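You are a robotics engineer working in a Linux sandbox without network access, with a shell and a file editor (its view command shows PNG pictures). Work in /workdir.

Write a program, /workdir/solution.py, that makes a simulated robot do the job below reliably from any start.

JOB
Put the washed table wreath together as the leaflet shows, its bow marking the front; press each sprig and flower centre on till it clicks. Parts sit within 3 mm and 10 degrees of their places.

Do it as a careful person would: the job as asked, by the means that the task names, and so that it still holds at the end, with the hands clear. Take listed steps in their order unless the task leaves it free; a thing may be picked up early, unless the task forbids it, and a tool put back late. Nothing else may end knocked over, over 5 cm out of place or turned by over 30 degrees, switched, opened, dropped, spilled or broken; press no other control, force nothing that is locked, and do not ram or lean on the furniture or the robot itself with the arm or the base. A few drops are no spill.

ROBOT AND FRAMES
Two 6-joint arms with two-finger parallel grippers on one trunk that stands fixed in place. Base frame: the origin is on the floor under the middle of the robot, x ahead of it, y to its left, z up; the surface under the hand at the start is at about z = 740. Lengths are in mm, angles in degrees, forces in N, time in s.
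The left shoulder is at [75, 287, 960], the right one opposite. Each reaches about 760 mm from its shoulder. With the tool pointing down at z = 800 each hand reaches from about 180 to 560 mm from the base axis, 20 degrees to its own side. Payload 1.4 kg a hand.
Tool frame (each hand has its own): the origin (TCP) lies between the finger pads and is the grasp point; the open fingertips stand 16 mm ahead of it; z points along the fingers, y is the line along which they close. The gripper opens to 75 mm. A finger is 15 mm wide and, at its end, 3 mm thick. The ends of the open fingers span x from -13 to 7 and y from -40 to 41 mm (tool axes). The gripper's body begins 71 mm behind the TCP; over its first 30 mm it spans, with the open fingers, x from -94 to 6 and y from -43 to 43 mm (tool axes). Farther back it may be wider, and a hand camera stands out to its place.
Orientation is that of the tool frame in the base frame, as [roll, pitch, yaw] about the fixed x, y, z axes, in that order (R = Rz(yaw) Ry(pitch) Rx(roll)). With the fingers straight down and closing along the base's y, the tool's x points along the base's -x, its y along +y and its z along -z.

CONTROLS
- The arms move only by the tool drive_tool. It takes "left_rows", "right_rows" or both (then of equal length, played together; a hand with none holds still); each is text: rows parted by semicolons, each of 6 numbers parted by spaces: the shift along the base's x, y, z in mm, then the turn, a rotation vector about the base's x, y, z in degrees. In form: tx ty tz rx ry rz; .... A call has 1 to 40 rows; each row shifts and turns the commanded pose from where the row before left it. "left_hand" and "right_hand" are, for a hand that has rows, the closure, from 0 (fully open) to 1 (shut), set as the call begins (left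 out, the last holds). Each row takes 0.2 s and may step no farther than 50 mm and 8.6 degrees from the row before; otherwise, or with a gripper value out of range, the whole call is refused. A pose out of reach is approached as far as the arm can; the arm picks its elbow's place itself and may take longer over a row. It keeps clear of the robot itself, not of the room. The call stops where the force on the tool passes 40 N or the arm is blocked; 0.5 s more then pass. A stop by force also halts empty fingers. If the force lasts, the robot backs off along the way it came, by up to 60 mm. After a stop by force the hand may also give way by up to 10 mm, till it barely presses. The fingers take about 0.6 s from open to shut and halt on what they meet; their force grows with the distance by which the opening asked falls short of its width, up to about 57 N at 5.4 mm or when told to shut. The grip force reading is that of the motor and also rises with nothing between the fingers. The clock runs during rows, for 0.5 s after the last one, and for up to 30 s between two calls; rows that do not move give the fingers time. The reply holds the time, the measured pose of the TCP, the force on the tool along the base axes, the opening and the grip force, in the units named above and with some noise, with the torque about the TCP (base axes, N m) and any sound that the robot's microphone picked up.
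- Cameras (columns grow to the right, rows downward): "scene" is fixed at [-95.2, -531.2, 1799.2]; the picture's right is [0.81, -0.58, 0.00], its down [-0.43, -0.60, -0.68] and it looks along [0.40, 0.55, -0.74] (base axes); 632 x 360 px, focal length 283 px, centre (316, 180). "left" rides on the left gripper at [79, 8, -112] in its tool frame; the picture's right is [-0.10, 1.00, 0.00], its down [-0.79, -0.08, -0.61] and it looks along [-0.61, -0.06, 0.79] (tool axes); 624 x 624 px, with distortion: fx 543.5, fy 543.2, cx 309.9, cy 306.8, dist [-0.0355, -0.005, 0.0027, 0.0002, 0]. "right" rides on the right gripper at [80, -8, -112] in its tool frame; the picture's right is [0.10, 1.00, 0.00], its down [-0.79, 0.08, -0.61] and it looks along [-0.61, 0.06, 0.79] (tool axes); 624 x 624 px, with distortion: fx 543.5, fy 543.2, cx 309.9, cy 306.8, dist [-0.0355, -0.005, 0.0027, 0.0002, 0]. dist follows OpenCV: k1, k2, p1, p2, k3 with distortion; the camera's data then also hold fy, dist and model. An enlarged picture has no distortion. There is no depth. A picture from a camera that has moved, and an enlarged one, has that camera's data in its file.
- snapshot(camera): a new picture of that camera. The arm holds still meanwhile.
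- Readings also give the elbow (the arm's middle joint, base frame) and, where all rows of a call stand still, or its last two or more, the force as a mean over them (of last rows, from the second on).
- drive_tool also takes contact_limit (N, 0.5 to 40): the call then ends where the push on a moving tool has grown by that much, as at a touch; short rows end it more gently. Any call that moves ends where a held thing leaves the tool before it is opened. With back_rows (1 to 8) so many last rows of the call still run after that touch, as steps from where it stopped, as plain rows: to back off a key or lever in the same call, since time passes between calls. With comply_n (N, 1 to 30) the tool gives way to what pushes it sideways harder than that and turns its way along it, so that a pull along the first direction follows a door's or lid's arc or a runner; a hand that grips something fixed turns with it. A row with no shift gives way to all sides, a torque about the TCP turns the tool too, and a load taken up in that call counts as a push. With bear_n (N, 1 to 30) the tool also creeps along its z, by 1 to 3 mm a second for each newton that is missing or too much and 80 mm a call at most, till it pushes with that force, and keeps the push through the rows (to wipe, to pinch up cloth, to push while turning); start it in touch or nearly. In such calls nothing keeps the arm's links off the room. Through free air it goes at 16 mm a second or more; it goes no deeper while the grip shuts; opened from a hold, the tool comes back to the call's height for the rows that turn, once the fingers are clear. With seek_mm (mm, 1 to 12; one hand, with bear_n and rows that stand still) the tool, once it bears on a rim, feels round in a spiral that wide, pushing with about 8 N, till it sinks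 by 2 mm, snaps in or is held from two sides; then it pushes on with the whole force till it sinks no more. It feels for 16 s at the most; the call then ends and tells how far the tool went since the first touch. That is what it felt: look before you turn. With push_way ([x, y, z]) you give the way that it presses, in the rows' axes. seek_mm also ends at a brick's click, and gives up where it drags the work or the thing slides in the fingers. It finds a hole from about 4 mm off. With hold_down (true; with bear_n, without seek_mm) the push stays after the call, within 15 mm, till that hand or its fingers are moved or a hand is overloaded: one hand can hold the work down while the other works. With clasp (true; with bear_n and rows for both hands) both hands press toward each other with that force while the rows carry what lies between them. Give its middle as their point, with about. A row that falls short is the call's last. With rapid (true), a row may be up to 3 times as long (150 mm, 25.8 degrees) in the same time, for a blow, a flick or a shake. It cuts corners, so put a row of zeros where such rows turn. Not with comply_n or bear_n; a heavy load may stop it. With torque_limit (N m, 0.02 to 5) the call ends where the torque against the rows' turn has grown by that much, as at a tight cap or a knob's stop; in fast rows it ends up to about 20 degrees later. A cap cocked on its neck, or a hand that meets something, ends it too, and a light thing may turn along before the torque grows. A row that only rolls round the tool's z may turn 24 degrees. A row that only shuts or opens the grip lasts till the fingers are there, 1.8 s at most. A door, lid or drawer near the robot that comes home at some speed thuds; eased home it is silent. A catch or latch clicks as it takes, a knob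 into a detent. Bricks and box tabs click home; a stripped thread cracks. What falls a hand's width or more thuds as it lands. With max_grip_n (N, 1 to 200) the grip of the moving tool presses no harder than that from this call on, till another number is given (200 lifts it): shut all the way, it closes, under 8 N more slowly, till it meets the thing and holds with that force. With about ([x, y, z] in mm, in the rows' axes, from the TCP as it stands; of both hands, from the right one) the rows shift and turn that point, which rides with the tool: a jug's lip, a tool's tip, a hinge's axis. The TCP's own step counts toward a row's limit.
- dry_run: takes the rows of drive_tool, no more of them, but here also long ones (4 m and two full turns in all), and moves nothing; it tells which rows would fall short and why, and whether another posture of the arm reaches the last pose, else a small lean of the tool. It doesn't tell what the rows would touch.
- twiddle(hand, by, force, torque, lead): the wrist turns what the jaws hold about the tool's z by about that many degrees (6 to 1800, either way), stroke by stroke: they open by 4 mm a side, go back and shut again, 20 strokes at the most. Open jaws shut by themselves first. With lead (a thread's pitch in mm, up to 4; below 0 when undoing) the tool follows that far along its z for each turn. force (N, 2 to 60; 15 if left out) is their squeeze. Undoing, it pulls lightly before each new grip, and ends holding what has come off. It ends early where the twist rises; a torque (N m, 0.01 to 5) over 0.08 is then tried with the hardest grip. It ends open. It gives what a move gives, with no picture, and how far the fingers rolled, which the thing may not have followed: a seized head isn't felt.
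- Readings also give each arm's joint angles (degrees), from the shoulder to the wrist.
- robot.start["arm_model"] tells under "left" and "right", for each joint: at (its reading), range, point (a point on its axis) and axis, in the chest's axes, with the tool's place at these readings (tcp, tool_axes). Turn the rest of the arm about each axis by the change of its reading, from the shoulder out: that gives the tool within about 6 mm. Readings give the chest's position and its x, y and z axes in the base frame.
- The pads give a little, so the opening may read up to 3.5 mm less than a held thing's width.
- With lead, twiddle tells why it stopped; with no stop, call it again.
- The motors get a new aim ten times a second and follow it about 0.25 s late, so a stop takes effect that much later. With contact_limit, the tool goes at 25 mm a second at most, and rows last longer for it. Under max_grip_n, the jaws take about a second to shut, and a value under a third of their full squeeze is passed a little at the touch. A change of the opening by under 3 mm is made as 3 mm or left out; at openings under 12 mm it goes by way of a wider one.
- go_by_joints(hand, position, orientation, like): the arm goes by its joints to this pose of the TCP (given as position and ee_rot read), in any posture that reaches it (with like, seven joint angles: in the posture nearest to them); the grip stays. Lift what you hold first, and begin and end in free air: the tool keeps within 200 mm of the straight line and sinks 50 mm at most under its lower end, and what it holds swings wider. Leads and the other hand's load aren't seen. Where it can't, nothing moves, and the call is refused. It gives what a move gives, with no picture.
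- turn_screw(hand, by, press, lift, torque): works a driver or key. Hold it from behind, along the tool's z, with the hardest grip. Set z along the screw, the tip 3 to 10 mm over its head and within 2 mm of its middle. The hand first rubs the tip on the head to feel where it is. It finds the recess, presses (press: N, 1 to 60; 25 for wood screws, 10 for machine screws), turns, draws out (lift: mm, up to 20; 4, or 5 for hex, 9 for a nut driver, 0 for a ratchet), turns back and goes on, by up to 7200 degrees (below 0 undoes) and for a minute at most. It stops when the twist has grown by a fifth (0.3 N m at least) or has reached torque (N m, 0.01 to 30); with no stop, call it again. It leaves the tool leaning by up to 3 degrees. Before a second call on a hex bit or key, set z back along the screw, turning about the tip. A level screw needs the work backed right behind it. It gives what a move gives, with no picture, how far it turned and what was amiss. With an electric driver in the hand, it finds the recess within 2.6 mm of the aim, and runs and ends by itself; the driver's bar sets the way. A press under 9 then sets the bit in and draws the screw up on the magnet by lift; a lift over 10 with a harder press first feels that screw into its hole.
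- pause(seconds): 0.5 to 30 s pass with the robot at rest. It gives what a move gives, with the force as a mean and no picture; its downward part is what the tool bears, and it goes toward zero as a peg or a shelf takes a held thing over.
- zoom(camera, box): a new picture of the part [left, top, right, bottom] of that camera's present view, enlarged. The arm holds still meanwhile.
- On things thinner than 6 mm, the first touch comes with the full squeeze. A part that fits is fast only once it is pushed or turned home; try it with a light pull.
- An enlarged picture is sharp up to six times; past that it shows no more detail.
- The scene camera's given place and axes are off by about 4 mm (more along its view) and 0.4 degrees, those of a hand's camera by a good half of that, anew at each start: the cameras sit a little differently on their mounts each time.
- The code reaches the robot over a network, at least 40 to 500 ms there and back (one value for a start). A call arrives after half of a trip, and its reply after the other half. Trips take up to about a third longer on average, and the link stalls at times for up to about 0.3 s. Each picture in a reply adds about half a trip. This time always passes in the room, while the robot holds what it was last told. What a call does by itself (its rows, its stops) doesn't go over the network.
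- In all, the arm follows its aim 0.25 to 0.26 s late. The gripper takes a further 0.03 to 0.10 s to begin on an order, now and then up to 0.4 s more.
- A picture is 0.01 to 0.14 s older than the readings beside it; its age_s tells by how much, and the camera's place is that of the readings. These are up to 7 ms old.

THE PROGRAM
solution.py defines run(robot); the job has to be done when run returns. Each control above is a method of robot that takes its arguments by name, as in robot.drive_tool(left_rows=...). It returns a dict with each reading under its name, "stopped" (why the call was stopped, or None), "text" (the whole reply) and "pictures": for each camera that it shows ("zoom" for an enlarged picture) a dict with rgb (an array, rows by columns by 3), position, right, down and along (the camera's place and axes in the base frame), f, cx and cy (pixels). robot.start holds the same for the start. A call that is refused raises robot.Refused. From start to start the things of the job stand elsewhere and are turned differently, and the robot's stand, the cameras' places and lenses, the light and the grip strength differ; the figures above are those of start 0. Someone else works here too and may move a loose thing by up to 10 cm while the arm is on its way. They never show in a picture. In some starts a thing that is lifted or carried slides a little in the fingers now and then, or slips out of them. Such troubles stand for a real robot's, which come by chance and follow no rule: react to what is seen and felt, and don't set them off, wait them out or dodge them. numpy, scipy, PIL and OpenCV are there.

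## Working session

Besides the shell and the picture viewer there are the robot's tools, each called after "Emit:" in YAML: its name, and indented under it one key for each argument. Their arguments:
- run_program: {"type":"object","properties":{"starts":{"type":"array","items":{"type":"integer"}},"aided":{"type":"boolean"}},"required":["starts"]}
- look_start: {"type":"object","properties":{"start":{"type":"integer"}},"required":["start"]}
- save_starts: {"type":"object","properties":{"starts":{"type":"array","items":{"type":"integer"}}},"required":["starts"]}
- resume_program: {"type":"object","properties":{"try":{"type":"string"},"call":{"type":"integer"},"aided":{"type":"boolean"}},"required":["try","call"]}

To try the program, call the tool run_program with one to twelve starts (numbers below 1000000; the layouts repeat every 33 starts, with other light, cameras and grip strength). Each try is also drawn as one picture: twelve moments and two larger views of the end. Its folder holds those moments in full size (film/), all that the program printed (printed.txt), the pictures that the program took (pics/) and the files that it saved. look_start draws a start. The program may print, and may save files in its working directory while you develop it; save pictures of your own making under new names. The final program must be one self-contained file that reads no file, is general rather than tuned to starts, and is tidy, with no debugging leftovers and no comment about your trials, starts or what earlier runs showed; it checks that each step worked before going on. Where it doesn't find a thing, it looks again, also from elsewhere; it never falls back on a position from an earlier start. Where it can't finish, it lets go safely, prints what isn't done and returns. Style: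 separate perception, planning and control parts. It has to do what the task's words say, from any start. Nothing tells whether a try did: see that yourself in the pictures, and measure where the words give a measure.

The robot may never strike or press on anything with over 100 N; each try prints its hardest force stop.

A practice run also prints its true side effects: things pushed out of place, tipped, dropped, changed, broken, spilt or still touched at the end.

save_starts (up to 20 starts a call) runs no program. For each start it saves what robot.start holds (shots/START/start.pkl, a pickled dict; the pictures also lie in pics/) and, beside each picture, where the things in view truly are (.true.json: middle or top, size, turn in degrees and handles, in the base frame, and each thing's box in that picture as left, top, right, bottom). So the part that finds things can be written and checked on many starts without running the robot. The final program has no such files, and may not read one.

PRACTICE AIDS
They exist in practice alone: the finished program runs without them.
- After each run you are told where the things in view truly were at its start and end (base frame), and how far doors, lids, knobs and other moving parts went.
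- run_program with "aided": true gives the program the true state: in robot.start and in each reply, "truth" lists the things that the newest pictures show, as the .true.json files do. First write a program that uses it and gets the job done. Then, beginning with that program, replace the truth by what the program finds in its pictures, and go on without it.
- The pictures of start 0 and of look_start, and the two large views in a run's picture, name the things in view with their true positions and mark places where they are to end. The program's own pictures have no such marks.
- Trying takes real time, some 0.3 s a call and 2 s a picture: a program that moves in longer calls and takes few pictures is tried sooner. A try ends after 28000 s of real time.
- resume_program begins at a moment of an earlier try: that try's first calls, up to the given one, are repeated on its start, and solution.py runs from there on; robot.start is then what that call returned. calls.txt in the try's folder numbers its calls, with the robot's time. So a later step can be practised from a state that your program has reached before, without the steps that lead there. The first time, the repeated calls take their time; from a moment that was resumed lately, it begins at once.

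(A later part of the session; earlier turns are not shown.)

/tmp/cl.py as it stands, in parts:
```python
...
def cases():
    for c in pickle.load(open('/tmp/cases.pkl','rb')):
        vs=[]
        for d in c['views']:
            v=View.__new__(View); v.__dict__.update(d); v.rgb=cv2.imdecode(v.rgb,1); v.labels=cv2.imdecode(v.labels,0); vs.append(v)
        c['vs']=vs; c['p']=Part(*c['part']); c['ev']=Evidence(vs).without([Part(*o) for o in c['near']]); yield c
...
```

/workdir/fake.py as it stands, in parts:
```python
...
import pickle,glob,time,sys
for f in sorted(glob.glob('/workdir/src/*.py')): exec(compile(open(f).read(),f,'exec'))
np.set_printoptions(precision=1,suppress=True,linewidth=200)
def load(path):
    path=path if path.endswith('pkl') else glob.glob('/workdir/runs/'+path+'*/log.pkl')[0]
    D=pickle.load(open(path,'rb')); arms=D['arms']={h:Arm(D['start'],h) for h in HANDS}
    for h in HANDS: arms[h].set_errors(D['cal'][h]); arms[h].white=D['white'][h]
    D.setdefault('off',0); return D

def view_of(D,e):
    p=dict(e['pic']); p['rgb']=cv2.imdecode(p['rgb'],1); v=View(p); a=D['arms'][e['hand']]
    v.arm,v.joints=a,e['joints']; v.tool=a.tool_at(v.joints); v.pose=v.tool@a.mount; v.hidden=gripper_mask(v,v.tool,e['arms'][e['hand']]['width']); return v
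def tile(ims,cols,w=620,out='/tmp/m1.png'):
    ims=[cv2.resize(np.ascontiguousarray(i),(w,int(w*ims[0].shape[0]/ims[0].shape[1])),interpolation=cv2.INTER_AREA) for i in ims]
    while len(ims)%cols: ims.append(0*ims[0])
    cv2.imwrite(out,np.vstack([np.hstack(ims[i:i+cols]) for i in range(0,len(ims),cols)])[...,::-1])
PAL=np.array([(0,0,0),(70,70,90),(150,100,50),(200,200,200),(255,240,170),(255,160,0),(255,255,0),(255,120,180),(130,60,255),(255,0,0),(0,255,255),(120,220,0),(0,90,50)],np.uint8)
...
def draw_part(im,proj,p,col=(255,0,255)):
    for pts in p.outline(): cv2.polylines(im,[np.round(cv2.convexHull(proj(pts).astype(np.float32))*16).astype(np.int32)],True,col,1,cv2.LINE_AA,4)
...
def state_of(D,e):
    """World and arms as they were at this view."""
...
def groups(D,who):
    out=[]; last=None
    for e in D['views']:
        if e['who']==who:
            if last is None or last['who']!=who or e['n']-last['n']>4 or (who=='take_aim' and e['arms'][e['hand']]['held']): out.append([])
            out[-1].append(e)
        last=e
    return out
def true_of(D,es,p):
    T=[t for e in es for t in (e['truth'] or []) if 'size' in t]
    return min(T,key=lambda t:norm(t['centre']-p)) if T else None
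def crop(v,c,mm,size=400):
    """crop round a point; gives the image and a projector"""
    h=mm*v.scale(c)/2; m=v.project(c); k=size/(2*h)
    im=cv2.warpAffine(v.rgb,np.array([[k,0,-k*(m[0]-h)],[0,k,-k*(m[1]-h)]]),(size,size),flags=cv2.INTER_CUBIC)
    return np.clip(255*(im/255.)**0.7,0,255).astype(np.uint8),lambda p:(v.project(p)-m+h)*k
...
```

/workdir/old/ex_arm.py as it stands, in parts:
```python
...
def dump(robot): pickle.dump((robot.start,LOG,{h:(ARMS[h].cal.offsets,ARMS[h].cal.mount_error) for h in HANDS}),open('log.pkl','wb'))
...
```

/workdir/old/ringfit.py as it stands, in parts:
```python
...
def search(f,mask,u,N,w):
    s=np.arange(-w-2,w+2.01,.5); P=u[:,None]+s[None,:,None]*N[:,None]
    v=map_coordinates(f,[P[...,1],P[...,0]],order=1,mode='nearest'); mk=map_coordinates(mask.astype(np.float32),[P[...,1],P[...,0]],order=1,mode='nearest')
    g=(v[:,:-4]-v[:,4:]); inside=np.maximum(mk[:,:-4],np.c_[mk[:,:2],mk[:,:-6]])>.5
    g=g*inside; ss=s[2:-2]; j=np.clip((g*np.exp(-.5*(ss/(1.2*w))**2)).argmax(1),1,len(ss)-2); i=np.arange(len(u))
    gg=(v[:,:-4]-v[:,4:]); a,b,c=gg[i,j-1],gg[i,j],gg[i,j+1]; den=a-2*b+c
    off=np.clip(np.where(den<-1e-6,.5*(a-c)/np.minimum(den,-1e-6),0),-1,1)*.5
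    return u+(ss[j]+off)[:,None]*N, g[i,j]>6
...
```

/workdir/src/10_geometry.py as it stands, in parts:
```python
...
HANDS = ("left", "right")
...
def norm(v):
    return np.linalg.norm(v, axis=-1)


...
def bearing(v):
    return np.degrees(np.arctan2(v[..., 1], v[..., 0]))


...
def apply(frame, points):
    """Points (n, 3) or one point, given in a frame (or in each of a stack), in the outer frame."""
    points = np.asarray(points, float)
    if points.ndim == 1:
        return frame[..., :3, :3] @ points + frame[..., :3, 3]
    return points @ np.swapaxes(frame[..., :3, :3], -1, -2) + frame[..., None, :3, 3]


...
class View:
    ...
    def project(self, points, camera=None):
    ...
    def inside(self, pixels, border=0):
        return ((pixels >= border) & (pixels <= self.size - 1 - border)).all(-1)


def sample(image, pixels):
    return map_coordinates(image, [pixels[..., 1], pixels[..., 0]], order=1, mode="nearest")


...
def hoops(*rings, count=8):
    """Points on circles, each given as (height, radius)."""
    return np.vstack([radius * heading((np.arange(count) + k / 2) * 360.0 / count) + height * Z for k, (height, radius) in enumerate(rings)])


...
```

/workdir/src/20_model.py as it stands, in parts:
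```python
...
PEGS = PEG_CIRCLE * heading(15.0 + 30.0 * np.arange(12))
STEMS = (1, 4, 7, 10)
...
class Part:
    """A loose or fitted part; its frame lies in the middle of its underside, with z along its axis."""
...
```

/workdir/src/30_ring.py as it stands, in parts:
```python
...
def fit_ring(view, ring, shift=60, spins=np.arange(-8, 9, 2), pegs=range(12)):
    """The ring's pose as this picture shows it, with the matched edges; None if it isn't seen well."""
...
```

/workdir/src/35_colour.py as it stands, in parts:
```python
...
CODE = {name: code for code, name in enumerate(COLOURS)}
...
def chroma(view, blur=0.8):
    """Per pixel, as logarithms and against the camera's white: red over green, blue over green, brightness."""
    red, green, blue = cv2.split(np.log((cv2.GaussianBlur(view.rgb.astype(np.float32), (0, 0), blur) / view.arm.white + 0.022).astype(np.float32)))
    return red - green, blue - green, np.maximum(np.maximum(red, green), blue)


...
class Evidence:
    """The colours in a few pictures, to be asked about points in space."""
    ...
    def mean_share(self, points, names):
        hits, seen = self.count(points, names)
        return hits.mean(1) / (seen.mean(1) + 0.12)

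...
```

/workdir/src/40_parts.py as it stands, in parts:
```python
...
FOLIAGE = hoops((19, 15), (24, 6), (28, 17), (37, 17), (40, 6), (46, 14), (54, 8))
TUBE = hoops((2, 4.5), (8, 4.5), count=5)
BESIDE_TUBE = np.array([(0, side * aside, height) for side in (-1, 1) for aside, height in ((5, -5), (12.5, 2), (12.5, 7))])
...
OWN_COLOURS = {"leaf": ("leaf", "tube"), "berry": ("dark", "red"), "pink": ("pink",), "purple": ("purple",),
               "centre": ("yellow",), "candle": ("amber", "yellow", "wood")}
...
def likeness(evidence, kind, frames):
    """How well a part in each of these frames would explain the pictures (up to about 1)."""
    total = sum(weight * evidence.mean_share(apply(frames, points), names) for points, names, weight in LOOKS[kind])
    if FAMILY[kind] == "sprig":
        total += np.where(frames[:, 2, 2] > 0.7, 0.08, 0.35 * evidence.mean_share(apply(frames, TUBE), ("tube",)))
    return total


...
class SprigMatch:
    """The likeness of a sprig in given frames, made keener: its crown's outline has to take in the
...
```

```bash
cd /workdir && awk '/^ERRAND 405/,/^ERRAND 600/' runs/021_start12/notes.txt | cut -c1-190; python3 - <<'E'
import sys;sys.path.insert(0,'/workdir')
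from fake import *
D=load('021_start12'); ims=[]
for e in D['views']:
    if 405<e['n']<440:
        v=view_of(D,e); L=[Part(k,f) for k,f in e['loose'] if k=='leaf']; W,a=state_of(D,e); p=L[0] if L else a.held
        im,pr=crop(v,p.middle,130,300); draw_part(im,pr,p); cv2.putText(im,f"{e['n']} {e['who']}",(4,14),0,0.5,(255,255,0)); ims.append(im)
tile(ims[:12],4,300)
E
```

```text
ERRAND 405 t864 leaf [571.3 353.6 760.6] ly l h49p90a8 c1 o47 ['h22p-150a8', 'h49p30a8'] l c3 
   look False [ 3.4  9.4 -0.8] est-true [-0.3 11.1  0.9] tilt 90
ERRAND 411 t876 leaf [574.8 363.  759.9] ly l h22p-90a8 c2 o47 ['h49p45a8'] r c5 
   look True [ 1.9  4.8 -1.2] est-true [ 1.5 15.9 -0.3] tilt 90
   pick 422 True w 27.8 [0.1 0.  1.7]
   inhand 426 0.6 False est-true [14.4  7.2 -8. ] tilt 108 -> est-true [ 4.6  5.5 -1.7] tilt 108 [11.4  0.5 -0.6] 6.3
   handed 432 w 30.4 [-0.8  0.  -0.8]
   inhand 438 0.53 True est-true [ 1.6  3.2 -4.7] tilt 162 -> est-true [ 2.2  3.  -1.9] tilt 162 [-2.5 -1.2 -1.5] 1.4
   aim 438 True (2, 2) (3, 0.79) dseat [-0.1 -0.4]
   engage 453 False [0.5 -1.3 15.3]f2 [-0.0 0.3 14.2]f1 [-0.4 0.3 10.4]f2 [-1.3 -0.1 13.3]f-0 [0.5 -1.5 13.8]f1 [0.1 -1.0 10.2]f2 [-1.9 -0.7 13.1]f1 [-1.2 0.3 9.9]f2 [1.8 1.8 14.8]f0 [2.2 0.
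   inhand 460 0.57 True est-true [ 1.   3.8 -1.3] tilt 163 -> est-true [ 1.7  3.7 -1.9] tilt 163 [ 0.2 -0.8  0.6] 0.6
   aim 460 True (2, 2) (3, 0.86) dseat [-0.2  1.9]
   engage 479 False [-0.9 -0.2 13.0]f0 [-0.3 0.6 16.0]f-0 [-1.3 -0.4 9.3]f3 [-0.9 -0.7 9.1]f6 [-1.7 -1.5 11.1]f-4 [0.2 -1.5 13.5]f2 [0.6 -0.6 10.0]f2 [1.8 1.4 14.4]f0 [2.2 0.6 13.8]f1 [1.7 0
   inhand 484 0.6 True est-true [ 2.4  3.  -1.3] tilt 163 -> est-true [ 0.5  1.7 -0.5] tilt 163 [ 1.7  0.7 -2.8] 1.8
   aim 484 True (2, 2) (2, 0.8) dseat [ 0.9 -0.5]
   engage 501 False [0.0 -0.7 14.5]f2 [3.4 0.8 10.2]f1 [0.7 0.9 13.8]f-0 [1.4 1.5 11.1]f2 [-1.4 1.0 16.2]f2 [-2.0 -0.5 10.8]f3 [-2.2 -1.9 12.4]f0 [-1.1 -1.0 11.3]f1 [2.6 -1.8 14.0]f1 [1.8 0.
   inhand 506 0.62 True est-true [ 0.6  2.2 -0.6] tilt 162 -> est-true [ 0.2  2.1 -0.3] tilt 162 [ 0.2  0.3 -0.7] 0.7
   aim 506 True (2, 2) (2, 0.81) dseat [-1. -0.]
   engage 527 False [1.0 0.1 14.3]f1 [-0.3 0.8 14.1]f-0 [3.0 0.4 11.2]f1 [1.9 -0.2 15.6]f0 [0.6 -1.2 14.4]f1 [2.8 -0.3 11.1]f2 [-2.9 -2.3 12.5]f1 [-0.4 0.3 14.9]f1 [-2.7 -0.0 14.0]f1 [-1.3 0
   inhand 532 0.6 True est-true [ 1.4  1.2 -0.1] tilt 160 -> est-true [ 1.6  1.3 -0.6] tilt 160 [ 0.  -0.1  0.7] 0.6
   aim 532 True (2, 2) (2, 0.83) dseat [ 1.2 -0.8]
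   engage 551 False [-1.2 -0.4 12.7]f1 [-0.3 -0.2 14.0]f0 [2.6 0.7 10.6]f0 [0.5 1.3 15.0]f-0 [1.9 -0.0 14.8]f0 [1.7 0.6 14.4]f1 [3.6 0.7 9.9]f2 [-1.4 1.3 13.8]f0 [0.9 2.0 11.0]f2 [0.8 -0.8 1
   XX 552 run_errand NoWay a leaf part didn't go on
   set_down 557 [ 406.7 -292.7  744. ] [0. 0. 1.]
ERRAND 557 t1170 leaf [ 406.7 -292.7  774.5] up r h49p45a8 c0 o47 [] r c5 
   look False [ 4.9 -7.3  0.8] est-true [-0.5 -2.   1.3] tilt 180
ERRAND 563 t1186 leaf [ 411.6 -300.   775.3] up r h49p30a8 c1 o47 [] r c6 
   look True [ 2.4 -0.3  0.6] est-true [ 1.9 -2.2  1.9] tilt 180
   pick 574 True w 29.1 [ 2.   0.  -0.8]
   inhand 578 0.62 True est-true [ 0.8 -0.1  2.9] tilt 179 -> est-true [-2.1 -0.8  0.3] tilt 179 [4.8 0.2 0.2] 2.1
   aim 578 True (2, 2) (2, 0.94) dseat [-1.  -0.7]
   XX 585 engage Dropped a leaf part slipped out of the fingers
   XX let_go 591 [ 354.6 -187.1  839.5]
search 600 [542.6  19.9 817.2] {'purple': 2, 'pink': 2, 'centre': 4, 'leaf': 1} missing {}
ERRAND 600 t1276 leaf [387.5 -81.4 771.9] up l h49p30a8 c0 o47 [] l c3 
```

View /tmp/m1.png

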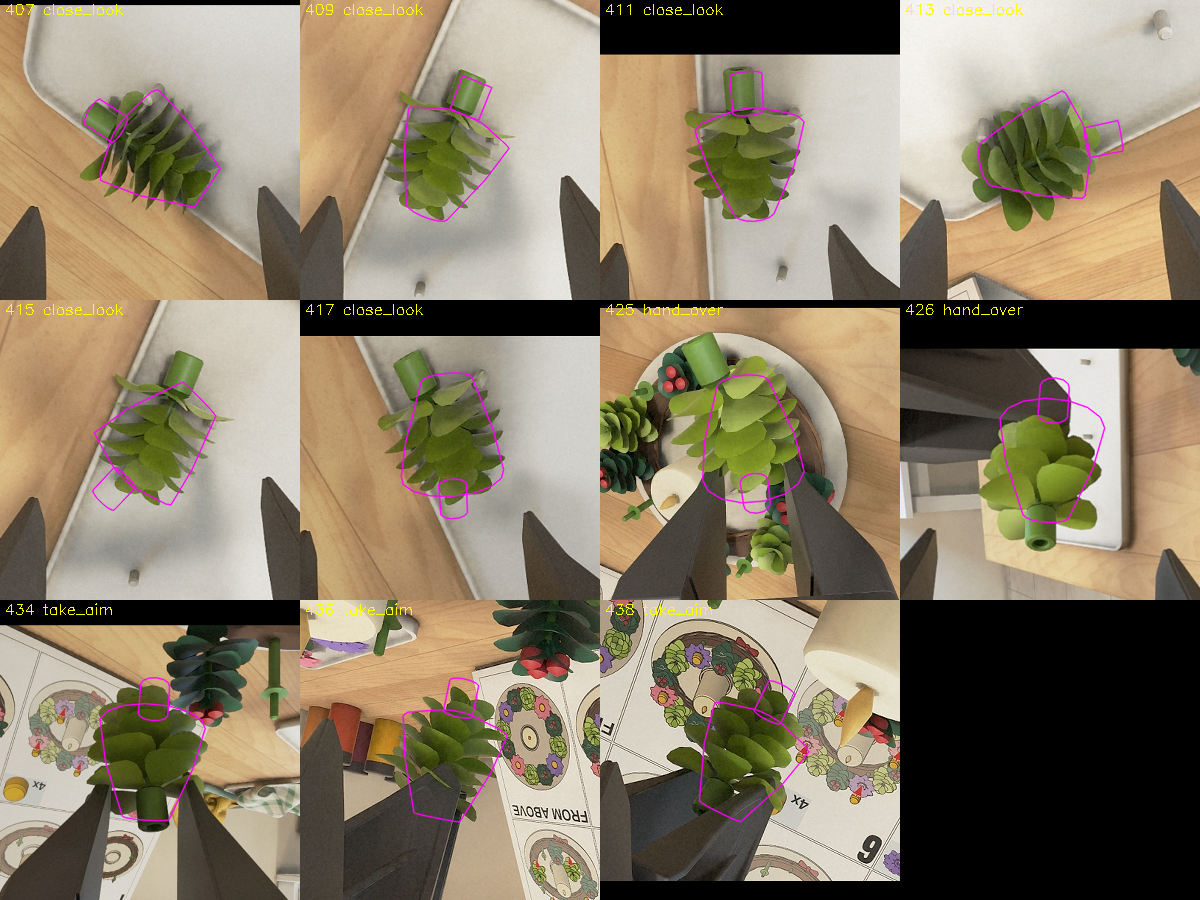

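```bash
cd /workdir && cat /tmp/cl.py | head -40; python3 - <<'E'
import sys;sys.path.insert(0,'/workdir')
from fake import *
D=load('021_start12'); ims=[]; E={e['n']:e for e in D['views']}
good=[Part(k,f) for k,f in E[409]['loose'] if k=='leaf'][0]; bad=[Part(k,f) for k,f in E[413]['loose'] if k=='leaf'][0]
print(D['white'])
for n in (407,409,411,417):
    v=view_of(D,E[n]); im,pr=crop(v,good.middle,110,300); ims.append(im)
for n in (407,409,411,417):
    v=view_of(D,E[n]); ev=Evidence([v]); m=SprigMatch(ev,'leaf'); F=np.array([good.frame,bad.frame])
    print(n,m(F).round(2).tolist(),likeness(ev,'leaf',F).round(2).tolist(),ev.mean_share(apply(F,TUBE),('tube',)).round(2).tolist(),ev.mean_share(apply(F,BESIDE_TUBE),OWN_COLOURS['leaf']).round(2).tolist())
    v.rgb=PAL[v.labels]; im,pr=crop(v,good.middle,110,300); ims.append(im)
tile(ims,4,300)
E
```

```text
import sys;sys.path.insert(0,'/workdir')
from fake import *
def cases():
    for c in pickle.load(open('/tmp/cases.pkl','rb')):
        vs=[]
        for d in c['views']:
            v=View.__new__(View); v.__dict__.update(d); v.rgb=cv2.imdecode(v.rgb,1); v.labels=cv2.imdecode(v.labels,0); vs.append(v)
        c['vs']=vs; c['p']=Part(*c['part']); c['ev']=Evidence(vs).without([Part(*o) for o in c['near']]); yield c
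def judge(make,reach,show=True):
    rows=[]; ims=[]
    for c in cases():
        p=c['p']; fits=fit_rests(make(c['ev'],p.kind),'sprig',p.middle,c['floor'],reach); k=int(c['ly']); q=Part(p.kind,fits[k][0]); d=q.middle-c['true']; m=fits[k][1]-fits[1-k][1]
        rows.append((p.kind=='leaf',k,m,*d,likeness(c['ev'],p.kind,q.frame[None])[0])); c['q']=q
        if show and (m<0.03 or norm(d[:2])>7 or rows[-1][-1]<0.5):
            print(c['name'],p.kind,'ly' if k else 'up',[round(x[1],2) for x in fits],d,round(rows[-1][-1],2))
            if len(ims)<16:
              for v in c['vs']:
                im,pr=crop(v,q.middle,150,310); draw_part(im,pr,q); draw_part(im,pr,Part(p.kind,fits[1-k][0]),(0,200,255)); cv2.putText(im,c['name'],(4,14),0,0.5,(255,0,0)); ims.append(im)
    R=np.array(rows,float)
    with np.printoptions(precision=2):
      for leaf in (0,1):
        for k in (0,1):
            r=R[(R[:,0]==leaf)&(R[:,1]==k)]; print('leaf' if leaf else 'berry','ly' if k else 'up',len(r),'margin',np.percentile(r[:,2],[0,10,50]),'d',np.median(r[:,3:6],0),r[:,3:6].std(0),'like',np.percentile(r[:,6],[0,50]))
    if ims: tile(ims,4,310)
{'left': array([206.5, 198. , 176. ]), 'right': array([213., 207., 187.])}
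407 [0.63, 0.56] [0.4099999964237213, 0.3499999940395355] [0.03999999910593033, 0.0] [0.03999999910593033, 0.0]
409 [0.77, 0.78] [0.5400000214576721, 0.5299999713897705] [0.05000000074505806, 0.0] [0.0, 0.0]
411 [0.9, 1.02] [0.6200000047683716, 0.6499999761581421] [0.0, 0.0] [0.0, 0.0]
417 [0.88, 0.85] [0.5600000023841858, 0.5699999928474426] [0.0, 0.0] [0.0, 0.0]
```

View /tmp/m1.png

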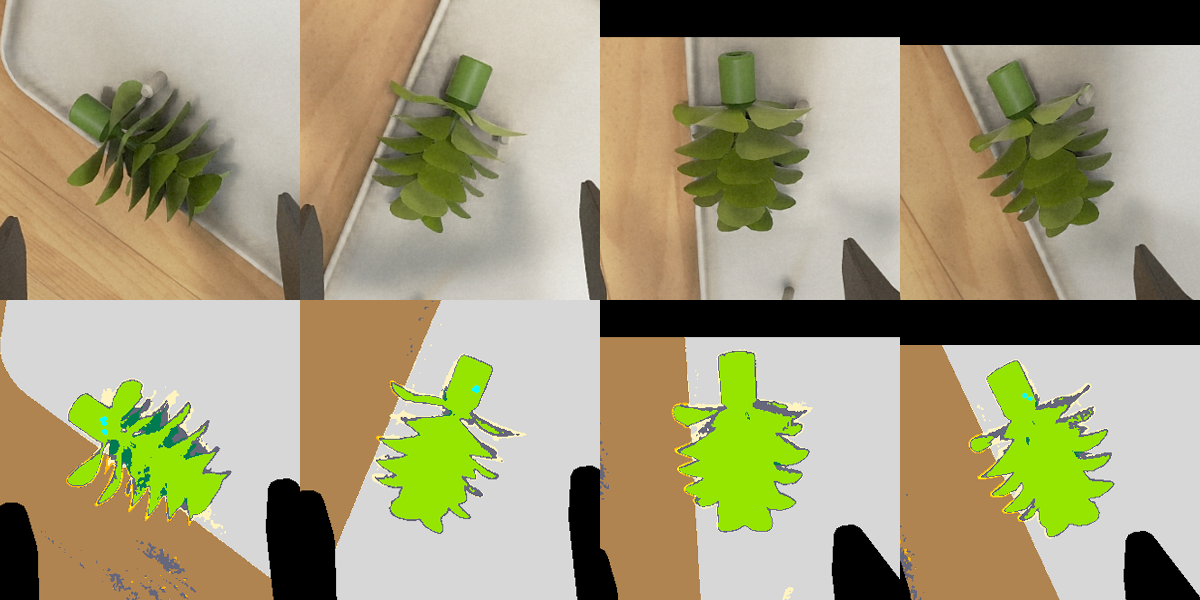

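```bash
cd /workdir && cat > /tmp/col.py <<'E'
import sys;sys.path.insert(0,'/workdir')
from fake import *
np.set_printoptions(precision=2)
out={}
for f in sorted(glob.glob('/workdir/runs/02[01]*/log.pkl')):
    D=load(f); name=f.split('/')[-2]; R={h:dict(peg=[],tube=[],leaf=[],wood=[],berry=[]) for h in HANDS}; ring=[e for e in D['views'] if e['who']=='survey'][0]['ring']
    for e in D['views']:
        h=e['hand']
        if e['who']=='sight_ring' and len(R[h]['peg'])<4:
            v=view_of(D,e); C=np.dstack(chroma(v)); fit=fit_ring(v,ring,15,[0])
            if not fit: continue
            pts=np.array([PEGS[i]+z*Z for i in STEMS for z in np.arange(772,800,2.)]); px=v.project(apply(fit[0],pts)); px=px[v.inside(px)&(sample(v.hidden,px)==0)]
            R[h]['peg'].append(np.stack([sample(C[...,k],px) for k in range(3)],1)); R[h]['wood'].append(C[v.labels==CODE['wood']][::50])
        if e['who']=='take_aim' and e['arms'][h]['held'] is None and len(R[h]['leaf'])<6:
            W,a=state_of(D,e)
            if a and a.held.kind=='leaf':
                v=view_of(D,e); C=np.dstack(chroma(v))
                for key,pts in(('tube',hoops((5,1.5),(8,1.5))),('leaf',FOLIAGE)):
                    px=v.project(apply(a.held.frame,pts)); px=px[v.inside(px)]; c=np.stack([sample(C[...,k],px) for k in range(3)],1); R[h][key].append(c[c[:,1]<-0.3])
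    for h in HANDS:
        m={k:np.median(np.vstack(x),0) if x and len(np.vstack(x)) else np.full(3,np.nan) for k,x in R[h].items()}; out[name,h]=m
        print(name[2:3]+name[9:],h[0],'peg',m['peg'],'tube',m['tube'][:2],'leaf',m['leaf'][:2],'wood',m['wood'][:2],flush=True)
pickle.dump(out,open('/tmp/col.pkl','wb'))
E
timeout 560 python3 /tmp/col.py
```

```text
040 l peg [-0.41 -0.82 -0.97] tube [-0.39 -0.84] leaf [-0.22 -0.93] wood [ 0.25 -0.3 ]
040 r peg [-0.35 -0.88 -0.96] tube [-0.25 -0.87] leaf [-0.21 -0.83] wood [ 0.26 -0.31]
066 l peg [-0.4  -0.89 -0.96] tube [-0.45 -0.92] leaf [-0.21 -0.88] wood [ 0.25 -0.33]
066 r peg [-0.29 -0.91 -1.1 ] tube [-0.25 -0.89] leaf [-0.2  -0.85] wood [ 0.23 -0.33]
067 l peg [-0.4  -0.87 -0.95] tube [-0.36 -0.9 ] leaf [-0.19 -0.85] wood [ 0.25 -0.33]
067 r peg [-0.36 -0.87 -1.  ] tube [-0.27 -0.93] leaf [-0.22 -0.87] wood [ 0.25 -0.33]
068 l peg [-0.35 -0.87 -0.95] tube [-0.36 -0.88] leaf [-0.18 -0.78] wood [ 0.24 -0.34]
068 r peg [-0.31 -0.93 -1.02] tube [-0.27 -0.96] leaf [-0.15 -0.89] wood [ 0.22 -0.37]
069 l peg [-0.38 -0.91 -1.06] tube [nan nan] leaf [nan nan] wood [ 0.25 -0.31]
069 r peg [-0.34 -0.92 -1.26] tube [nan nan] leaf [nan nan] wood [ 0.25 -0.33]
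070 l peg [-0.38 -0.93 -0.97] tube [-0.41 -0.95] leaf [-0.21 -0.86] wood [ 0.26 -0.33]
070 r peg [-0.31 -0.89 -1.12] tube [-0.25 -1.02] leaf [-0.16 -0.76] wood [ 0.25 -0.35]
071 l peg [-0.41 -0.82 -0.94] tube [-0.43 -0.74] leaf [-0.19 -0.88] wood [ 0.26 -0.32]
071 r peg [-0.31 -0.87 -1.17] tube [-0.26 -0.87] leaf [-0.21 -0.85] wood [ 0.24 -0.3 ]
072 l peg [-0.38 -0.87 -0.93] tube [-0.32 -0.88] leaf [-0.22 -0.87] wood [ 0.25 -0.31]
072 r peg [-0.34 -0.88 -1.16] tube [-0.26 -1.02] leaf [-0.2  -0.78] wood [ 0.24 -0.31]
074 l peg [-0.36 -0.87 -1.  ] tube [-0.35 -0.77] leaf [-0.18 -0.88] wood [ 0.26 -0.33]
074 r peg [-0.28 -0.87 -1.09] tube [-0.26 -0.82] leaf [-0.17 -0.81] wood [ 0.25 -0.35]
075 l peg [-0.44 -0.82 -0.89] tube [-0.41 -0.81] leaf [-0.21 -0.78] wood [ 0.25 -0.31]
075 r peg [-0.33 -0.84 -1.13] tube [-0.23 -0.93] leaf [-0.21 -0.84] wood [ 0.25 -0.33]
076 l peg [-0.33 -0.92 -0.9 ] tube [-0.39 -0.95] leaf [-0.17 -0.83] wood [ 0.26 -0.35]
076 r peg [-0.27 -0.88 -1.15] tube [-0.24 -0.94] leaf [-0.16 -0.83] wood [ 0.25 -0.34]
077 l peg [-0.38 -0.87 -0.98] tube [-0.42 -0.87] leaf [-0.19 -0.78] wood [ 0.25 -0.35]
077 r peg [-0.26 -0.97 -1.17] tube [-0.25 -0.85] leaf [-0.17 -0.81] wood [ 0.24 -0.36]
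112 l peg [-0.34 -0.9  -0.87] tube [-0.3  -1.01] leaf [-0.18 -0.94] wood [ 0.25 -0.36]
112 r peg [-0.25 -0.93 -1.14] tube [-0.15 -0.95] leaf [-0.13 -0.9 ] wood [ 0.23 -0.35]
113 l peg [-0.42 -0.87 -0.76] tube [nan nan] leaf [nan nan] wood [ 0.25 -0.34]
113 r peg [-0.31 -0.9  -1.02] tube [nan nan] leaf [nan nan] wood [ 0.23 -0.34]
114 l peg [-0.37 -0.85 -0.9 ] tube [-0.35 -0.91] leaf [-0.16 -0.76] wood [ 0.25 -0.34]
114 r peg [-0.3  -0.9  -1.13] tube [-0.2  -0.86] leaf [-0.15 -0.83] wood [ 0.24 -0.35]
115 l peg [-0.34 -0.89 -1.08] tube [-0.38 -0.96] leaf [-0.21 -0.87] wood [ 0.23 -0.34]
115 r peg [-0.31 -0.88 -1.07] tube [nan nan] leaf [nan nan] wood [ 0.22 -0.34]
116 l peg [-0.37 -0.93 -0.78] tube [-0.35 -0.93] leaf [-0.16 -0.86] wood [ 0.25 -0.36]
116 r peg [-0.28 -0.92 -1.12] tube [-0.27 -0.91] leaf [-0.19 -0.85] wood [ 0.23 -0.34]
117 l peg [-0.36 -0.91 -1.07] tube [-0.36 -0.96] leaf [-0.18 -0.9 ] wood [ 0.27 -0.31]
117 r peg [-0.3  -0.91 -1.29] tube [-0.2  -0.88] leaf [-0.18 -0.86] wood [ 0.26 -0.3 ]
118 l peg [-0.37 -0.85 -0.91] tube [-0.38 -0.83] leaf [-0.17 -0.77] wood [ 0.25 -0.33]
118 r peg [-0.3  -0.86 -1.09] tube [-0.26 -0.84] leaf [-0.18 -0.9 ] wood [ 0.24 -0.34]
119 l peg [-0.39 -0.87 -0.91] tube [-0.34 -0.94] leaf [-0.2 -0.9] wood [ 0.27 -0.32]
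119 r peg [-0.3  -0.88 -1.22] tube [-0.26 -0.98] leaf [-0.21 -0.82] wood [ 0.25 -0.32]
120 l peg [-0.38 -0.9  -0.93] tube [-0.4  -0.92] leaf [-0.19 -0.77] wood [ 0.23 -0.33]
120 r peg [-0.33 -0.88 -1.07] tube [nan nan] leaf [nan nan] wood [ 0.21 -0.33]
121 l peg [-0.36 -0.92 -1.04] tube [-0.33 -0.92] leaf [-0.23 -0.92] wood [ 0.27 -0.33]
121 r peg [-0.3  -0.82 -1.18] tube [-0.25 -0.84] leaf [-0.19 -0.8 ] wood [ 0.24 -0.3 ]
122 l peg [-0.42 -0.81 -0.94] tube [-0.36 -0.92] leaf [-0.2  -0.83] wood [ 0.26 -0.32]
122 r peg [-0.35 -0.89 -1.18] tube [-0.29 -1.12] leaf [-0.25 -0.77] wood [ 0.26 -0.32]
169 l peg [-0.38 -0.91 -1.06] tube [nan nan] leaf [nan nan] wood [ 0.25 -0.31]
169 r peg [-0.29 -0.94 -1.3 ] tube [-0.28 -0.94] leaf [-0.2  -0.91] wood [ 0.25 -0.32]
```

```bash
cd /workdir && cat > /tmp/mkcases.py <<'E'
import sys,re;sys.path.insert(0,'/workdir')
from fake import *
from types import SimpleNamespace
out=[]
for f in sorted(glob.glob('/workdir/runs/02[01]*/log.pkl')):
    D=load(f); name=f.split('/')[-2]; V=D['views']; notes=D['notes']
    for es in groups(D,'close_look'):
        if len(es)<3: continue
        es=es[-3:]; n=es[0]['n']
        err=[l for l in notes if l.startswith('ERRAND') and int(l.split()[1])<n][-1]; kind=err.split()[3]
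        if kind not in('leaf','berry') or (name=='021_start12' and n>420): continue
        mid=np.array([float(x) for x in re.search(r'\[([^\]]*)\]',err).group(1).split()])
        L=[Part(k,fr) for k,fr in es[0]['loose']]; p=min(L,key=lambda q:norm(q.middle-mid)); T=true_of(D,es,p.middle-D['off'])
        if T is None or norm(T['centre']+D['off']-p.middle)>45: continue
        W,_=state_of(D,es[0]); vs=[]
        for e in es:
            v=view_of(D,e); d={k:x for k,x in v.__dict__.items() if k not in('arm','hidden','rgb')}; d['rgb']=e['pic']['rgb']; d['hidden']=cv2.imencode('.png',v.hidden.astype(np.uint8))[1]; d['arm']=SimpleNamespace(white=v.arm.white); vs.append(d)
        out.append(dict(name=f"{name[2]}{name[9:]}:{n}",views=vs,part=(p.kind,p.frame),near=[(q.kind,q.frame) for q in L+W.fitted if q is not p and norm(q.middle-p.middle)<120],true=T['centre']+D['off'],T=T,ly=T['tilt']>45,floor=744. if T['centre'][2]>757.5 else 740.))
pickle.dump(out,open('/tmp/cases.pkl','wb')); print(len(out),Counter((c['part'][0],c['ly']) for c in out))
for c in out[:60]:
    if c['ly']: print(c['name'],c['T']['yaw'],round(bearing(c['part'][1][:3,2])),end=' | ')
print(out[3]['T'])
E
timeout 560 python3 /tmp/mkcases.py
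```

```text
205 Counter({('berry', True): 91, ('leaf', True): 64, ('leaf', False): 27, ('berry', False): 23})
040:136 143.0 52 | 040:183 -43.0 46 | 040:209 -10.0 -100 | 040:271 -93.0 -4 | 040:405 -89.0 1 | 040:455 103.0 104 | 066:96 80.0 169 | 066:143 -14.0 77 | 066:191 94.0 -179 | 066:242 -1.0 -94 | 066:364 -44.0 -131 | 066:411 147.0 60 | 067:137 -33.0 -122 | 067:184 -168.0 -80 | 067:232 162.0 70 | 067:320 -153.0 -65 | 067:377 -4.0 87 | 067:423 144.0 139 | 068:94 113.0 23 | 068:142 141.0 -128 | 068:193 99.0 -169 | 068:238 -155.0 -153 | 068:286 138.0 141 | 068:336 -169.0 -79 | 068:385 165.0 75 | 068:435 -34.0 -123 | 069:170 63.0 152 | 069:232 -172.0 -173 | 069:286 163.0 73 | 069:302 15.0 107 | 070:137 172.0 80 | 070:183 87.0 177 | 070:232 -2.0 -92 | 070:364 165.0 -106 | 071:133 -87.0 -176 | 071:219 -65.0 -154 | 071:266 -78.0 9 | 071:401 34.0 125 | 071:449 7.0 -81 | 071:468 -46.0 -135 | 072:90 45.0 44 | 072:139 -11.0 -13 | 072:203 99.0 10 | 072:266 -3.0 -91 | {'name': 'berry sprig', 'centre': [477.0, 291.0, 760.0], 'size': [32.0, 32.0, 61.0], 'yaw': -10.0, 'tilt': 90, 'foot_top_z': [741.0, 778.0]}
```

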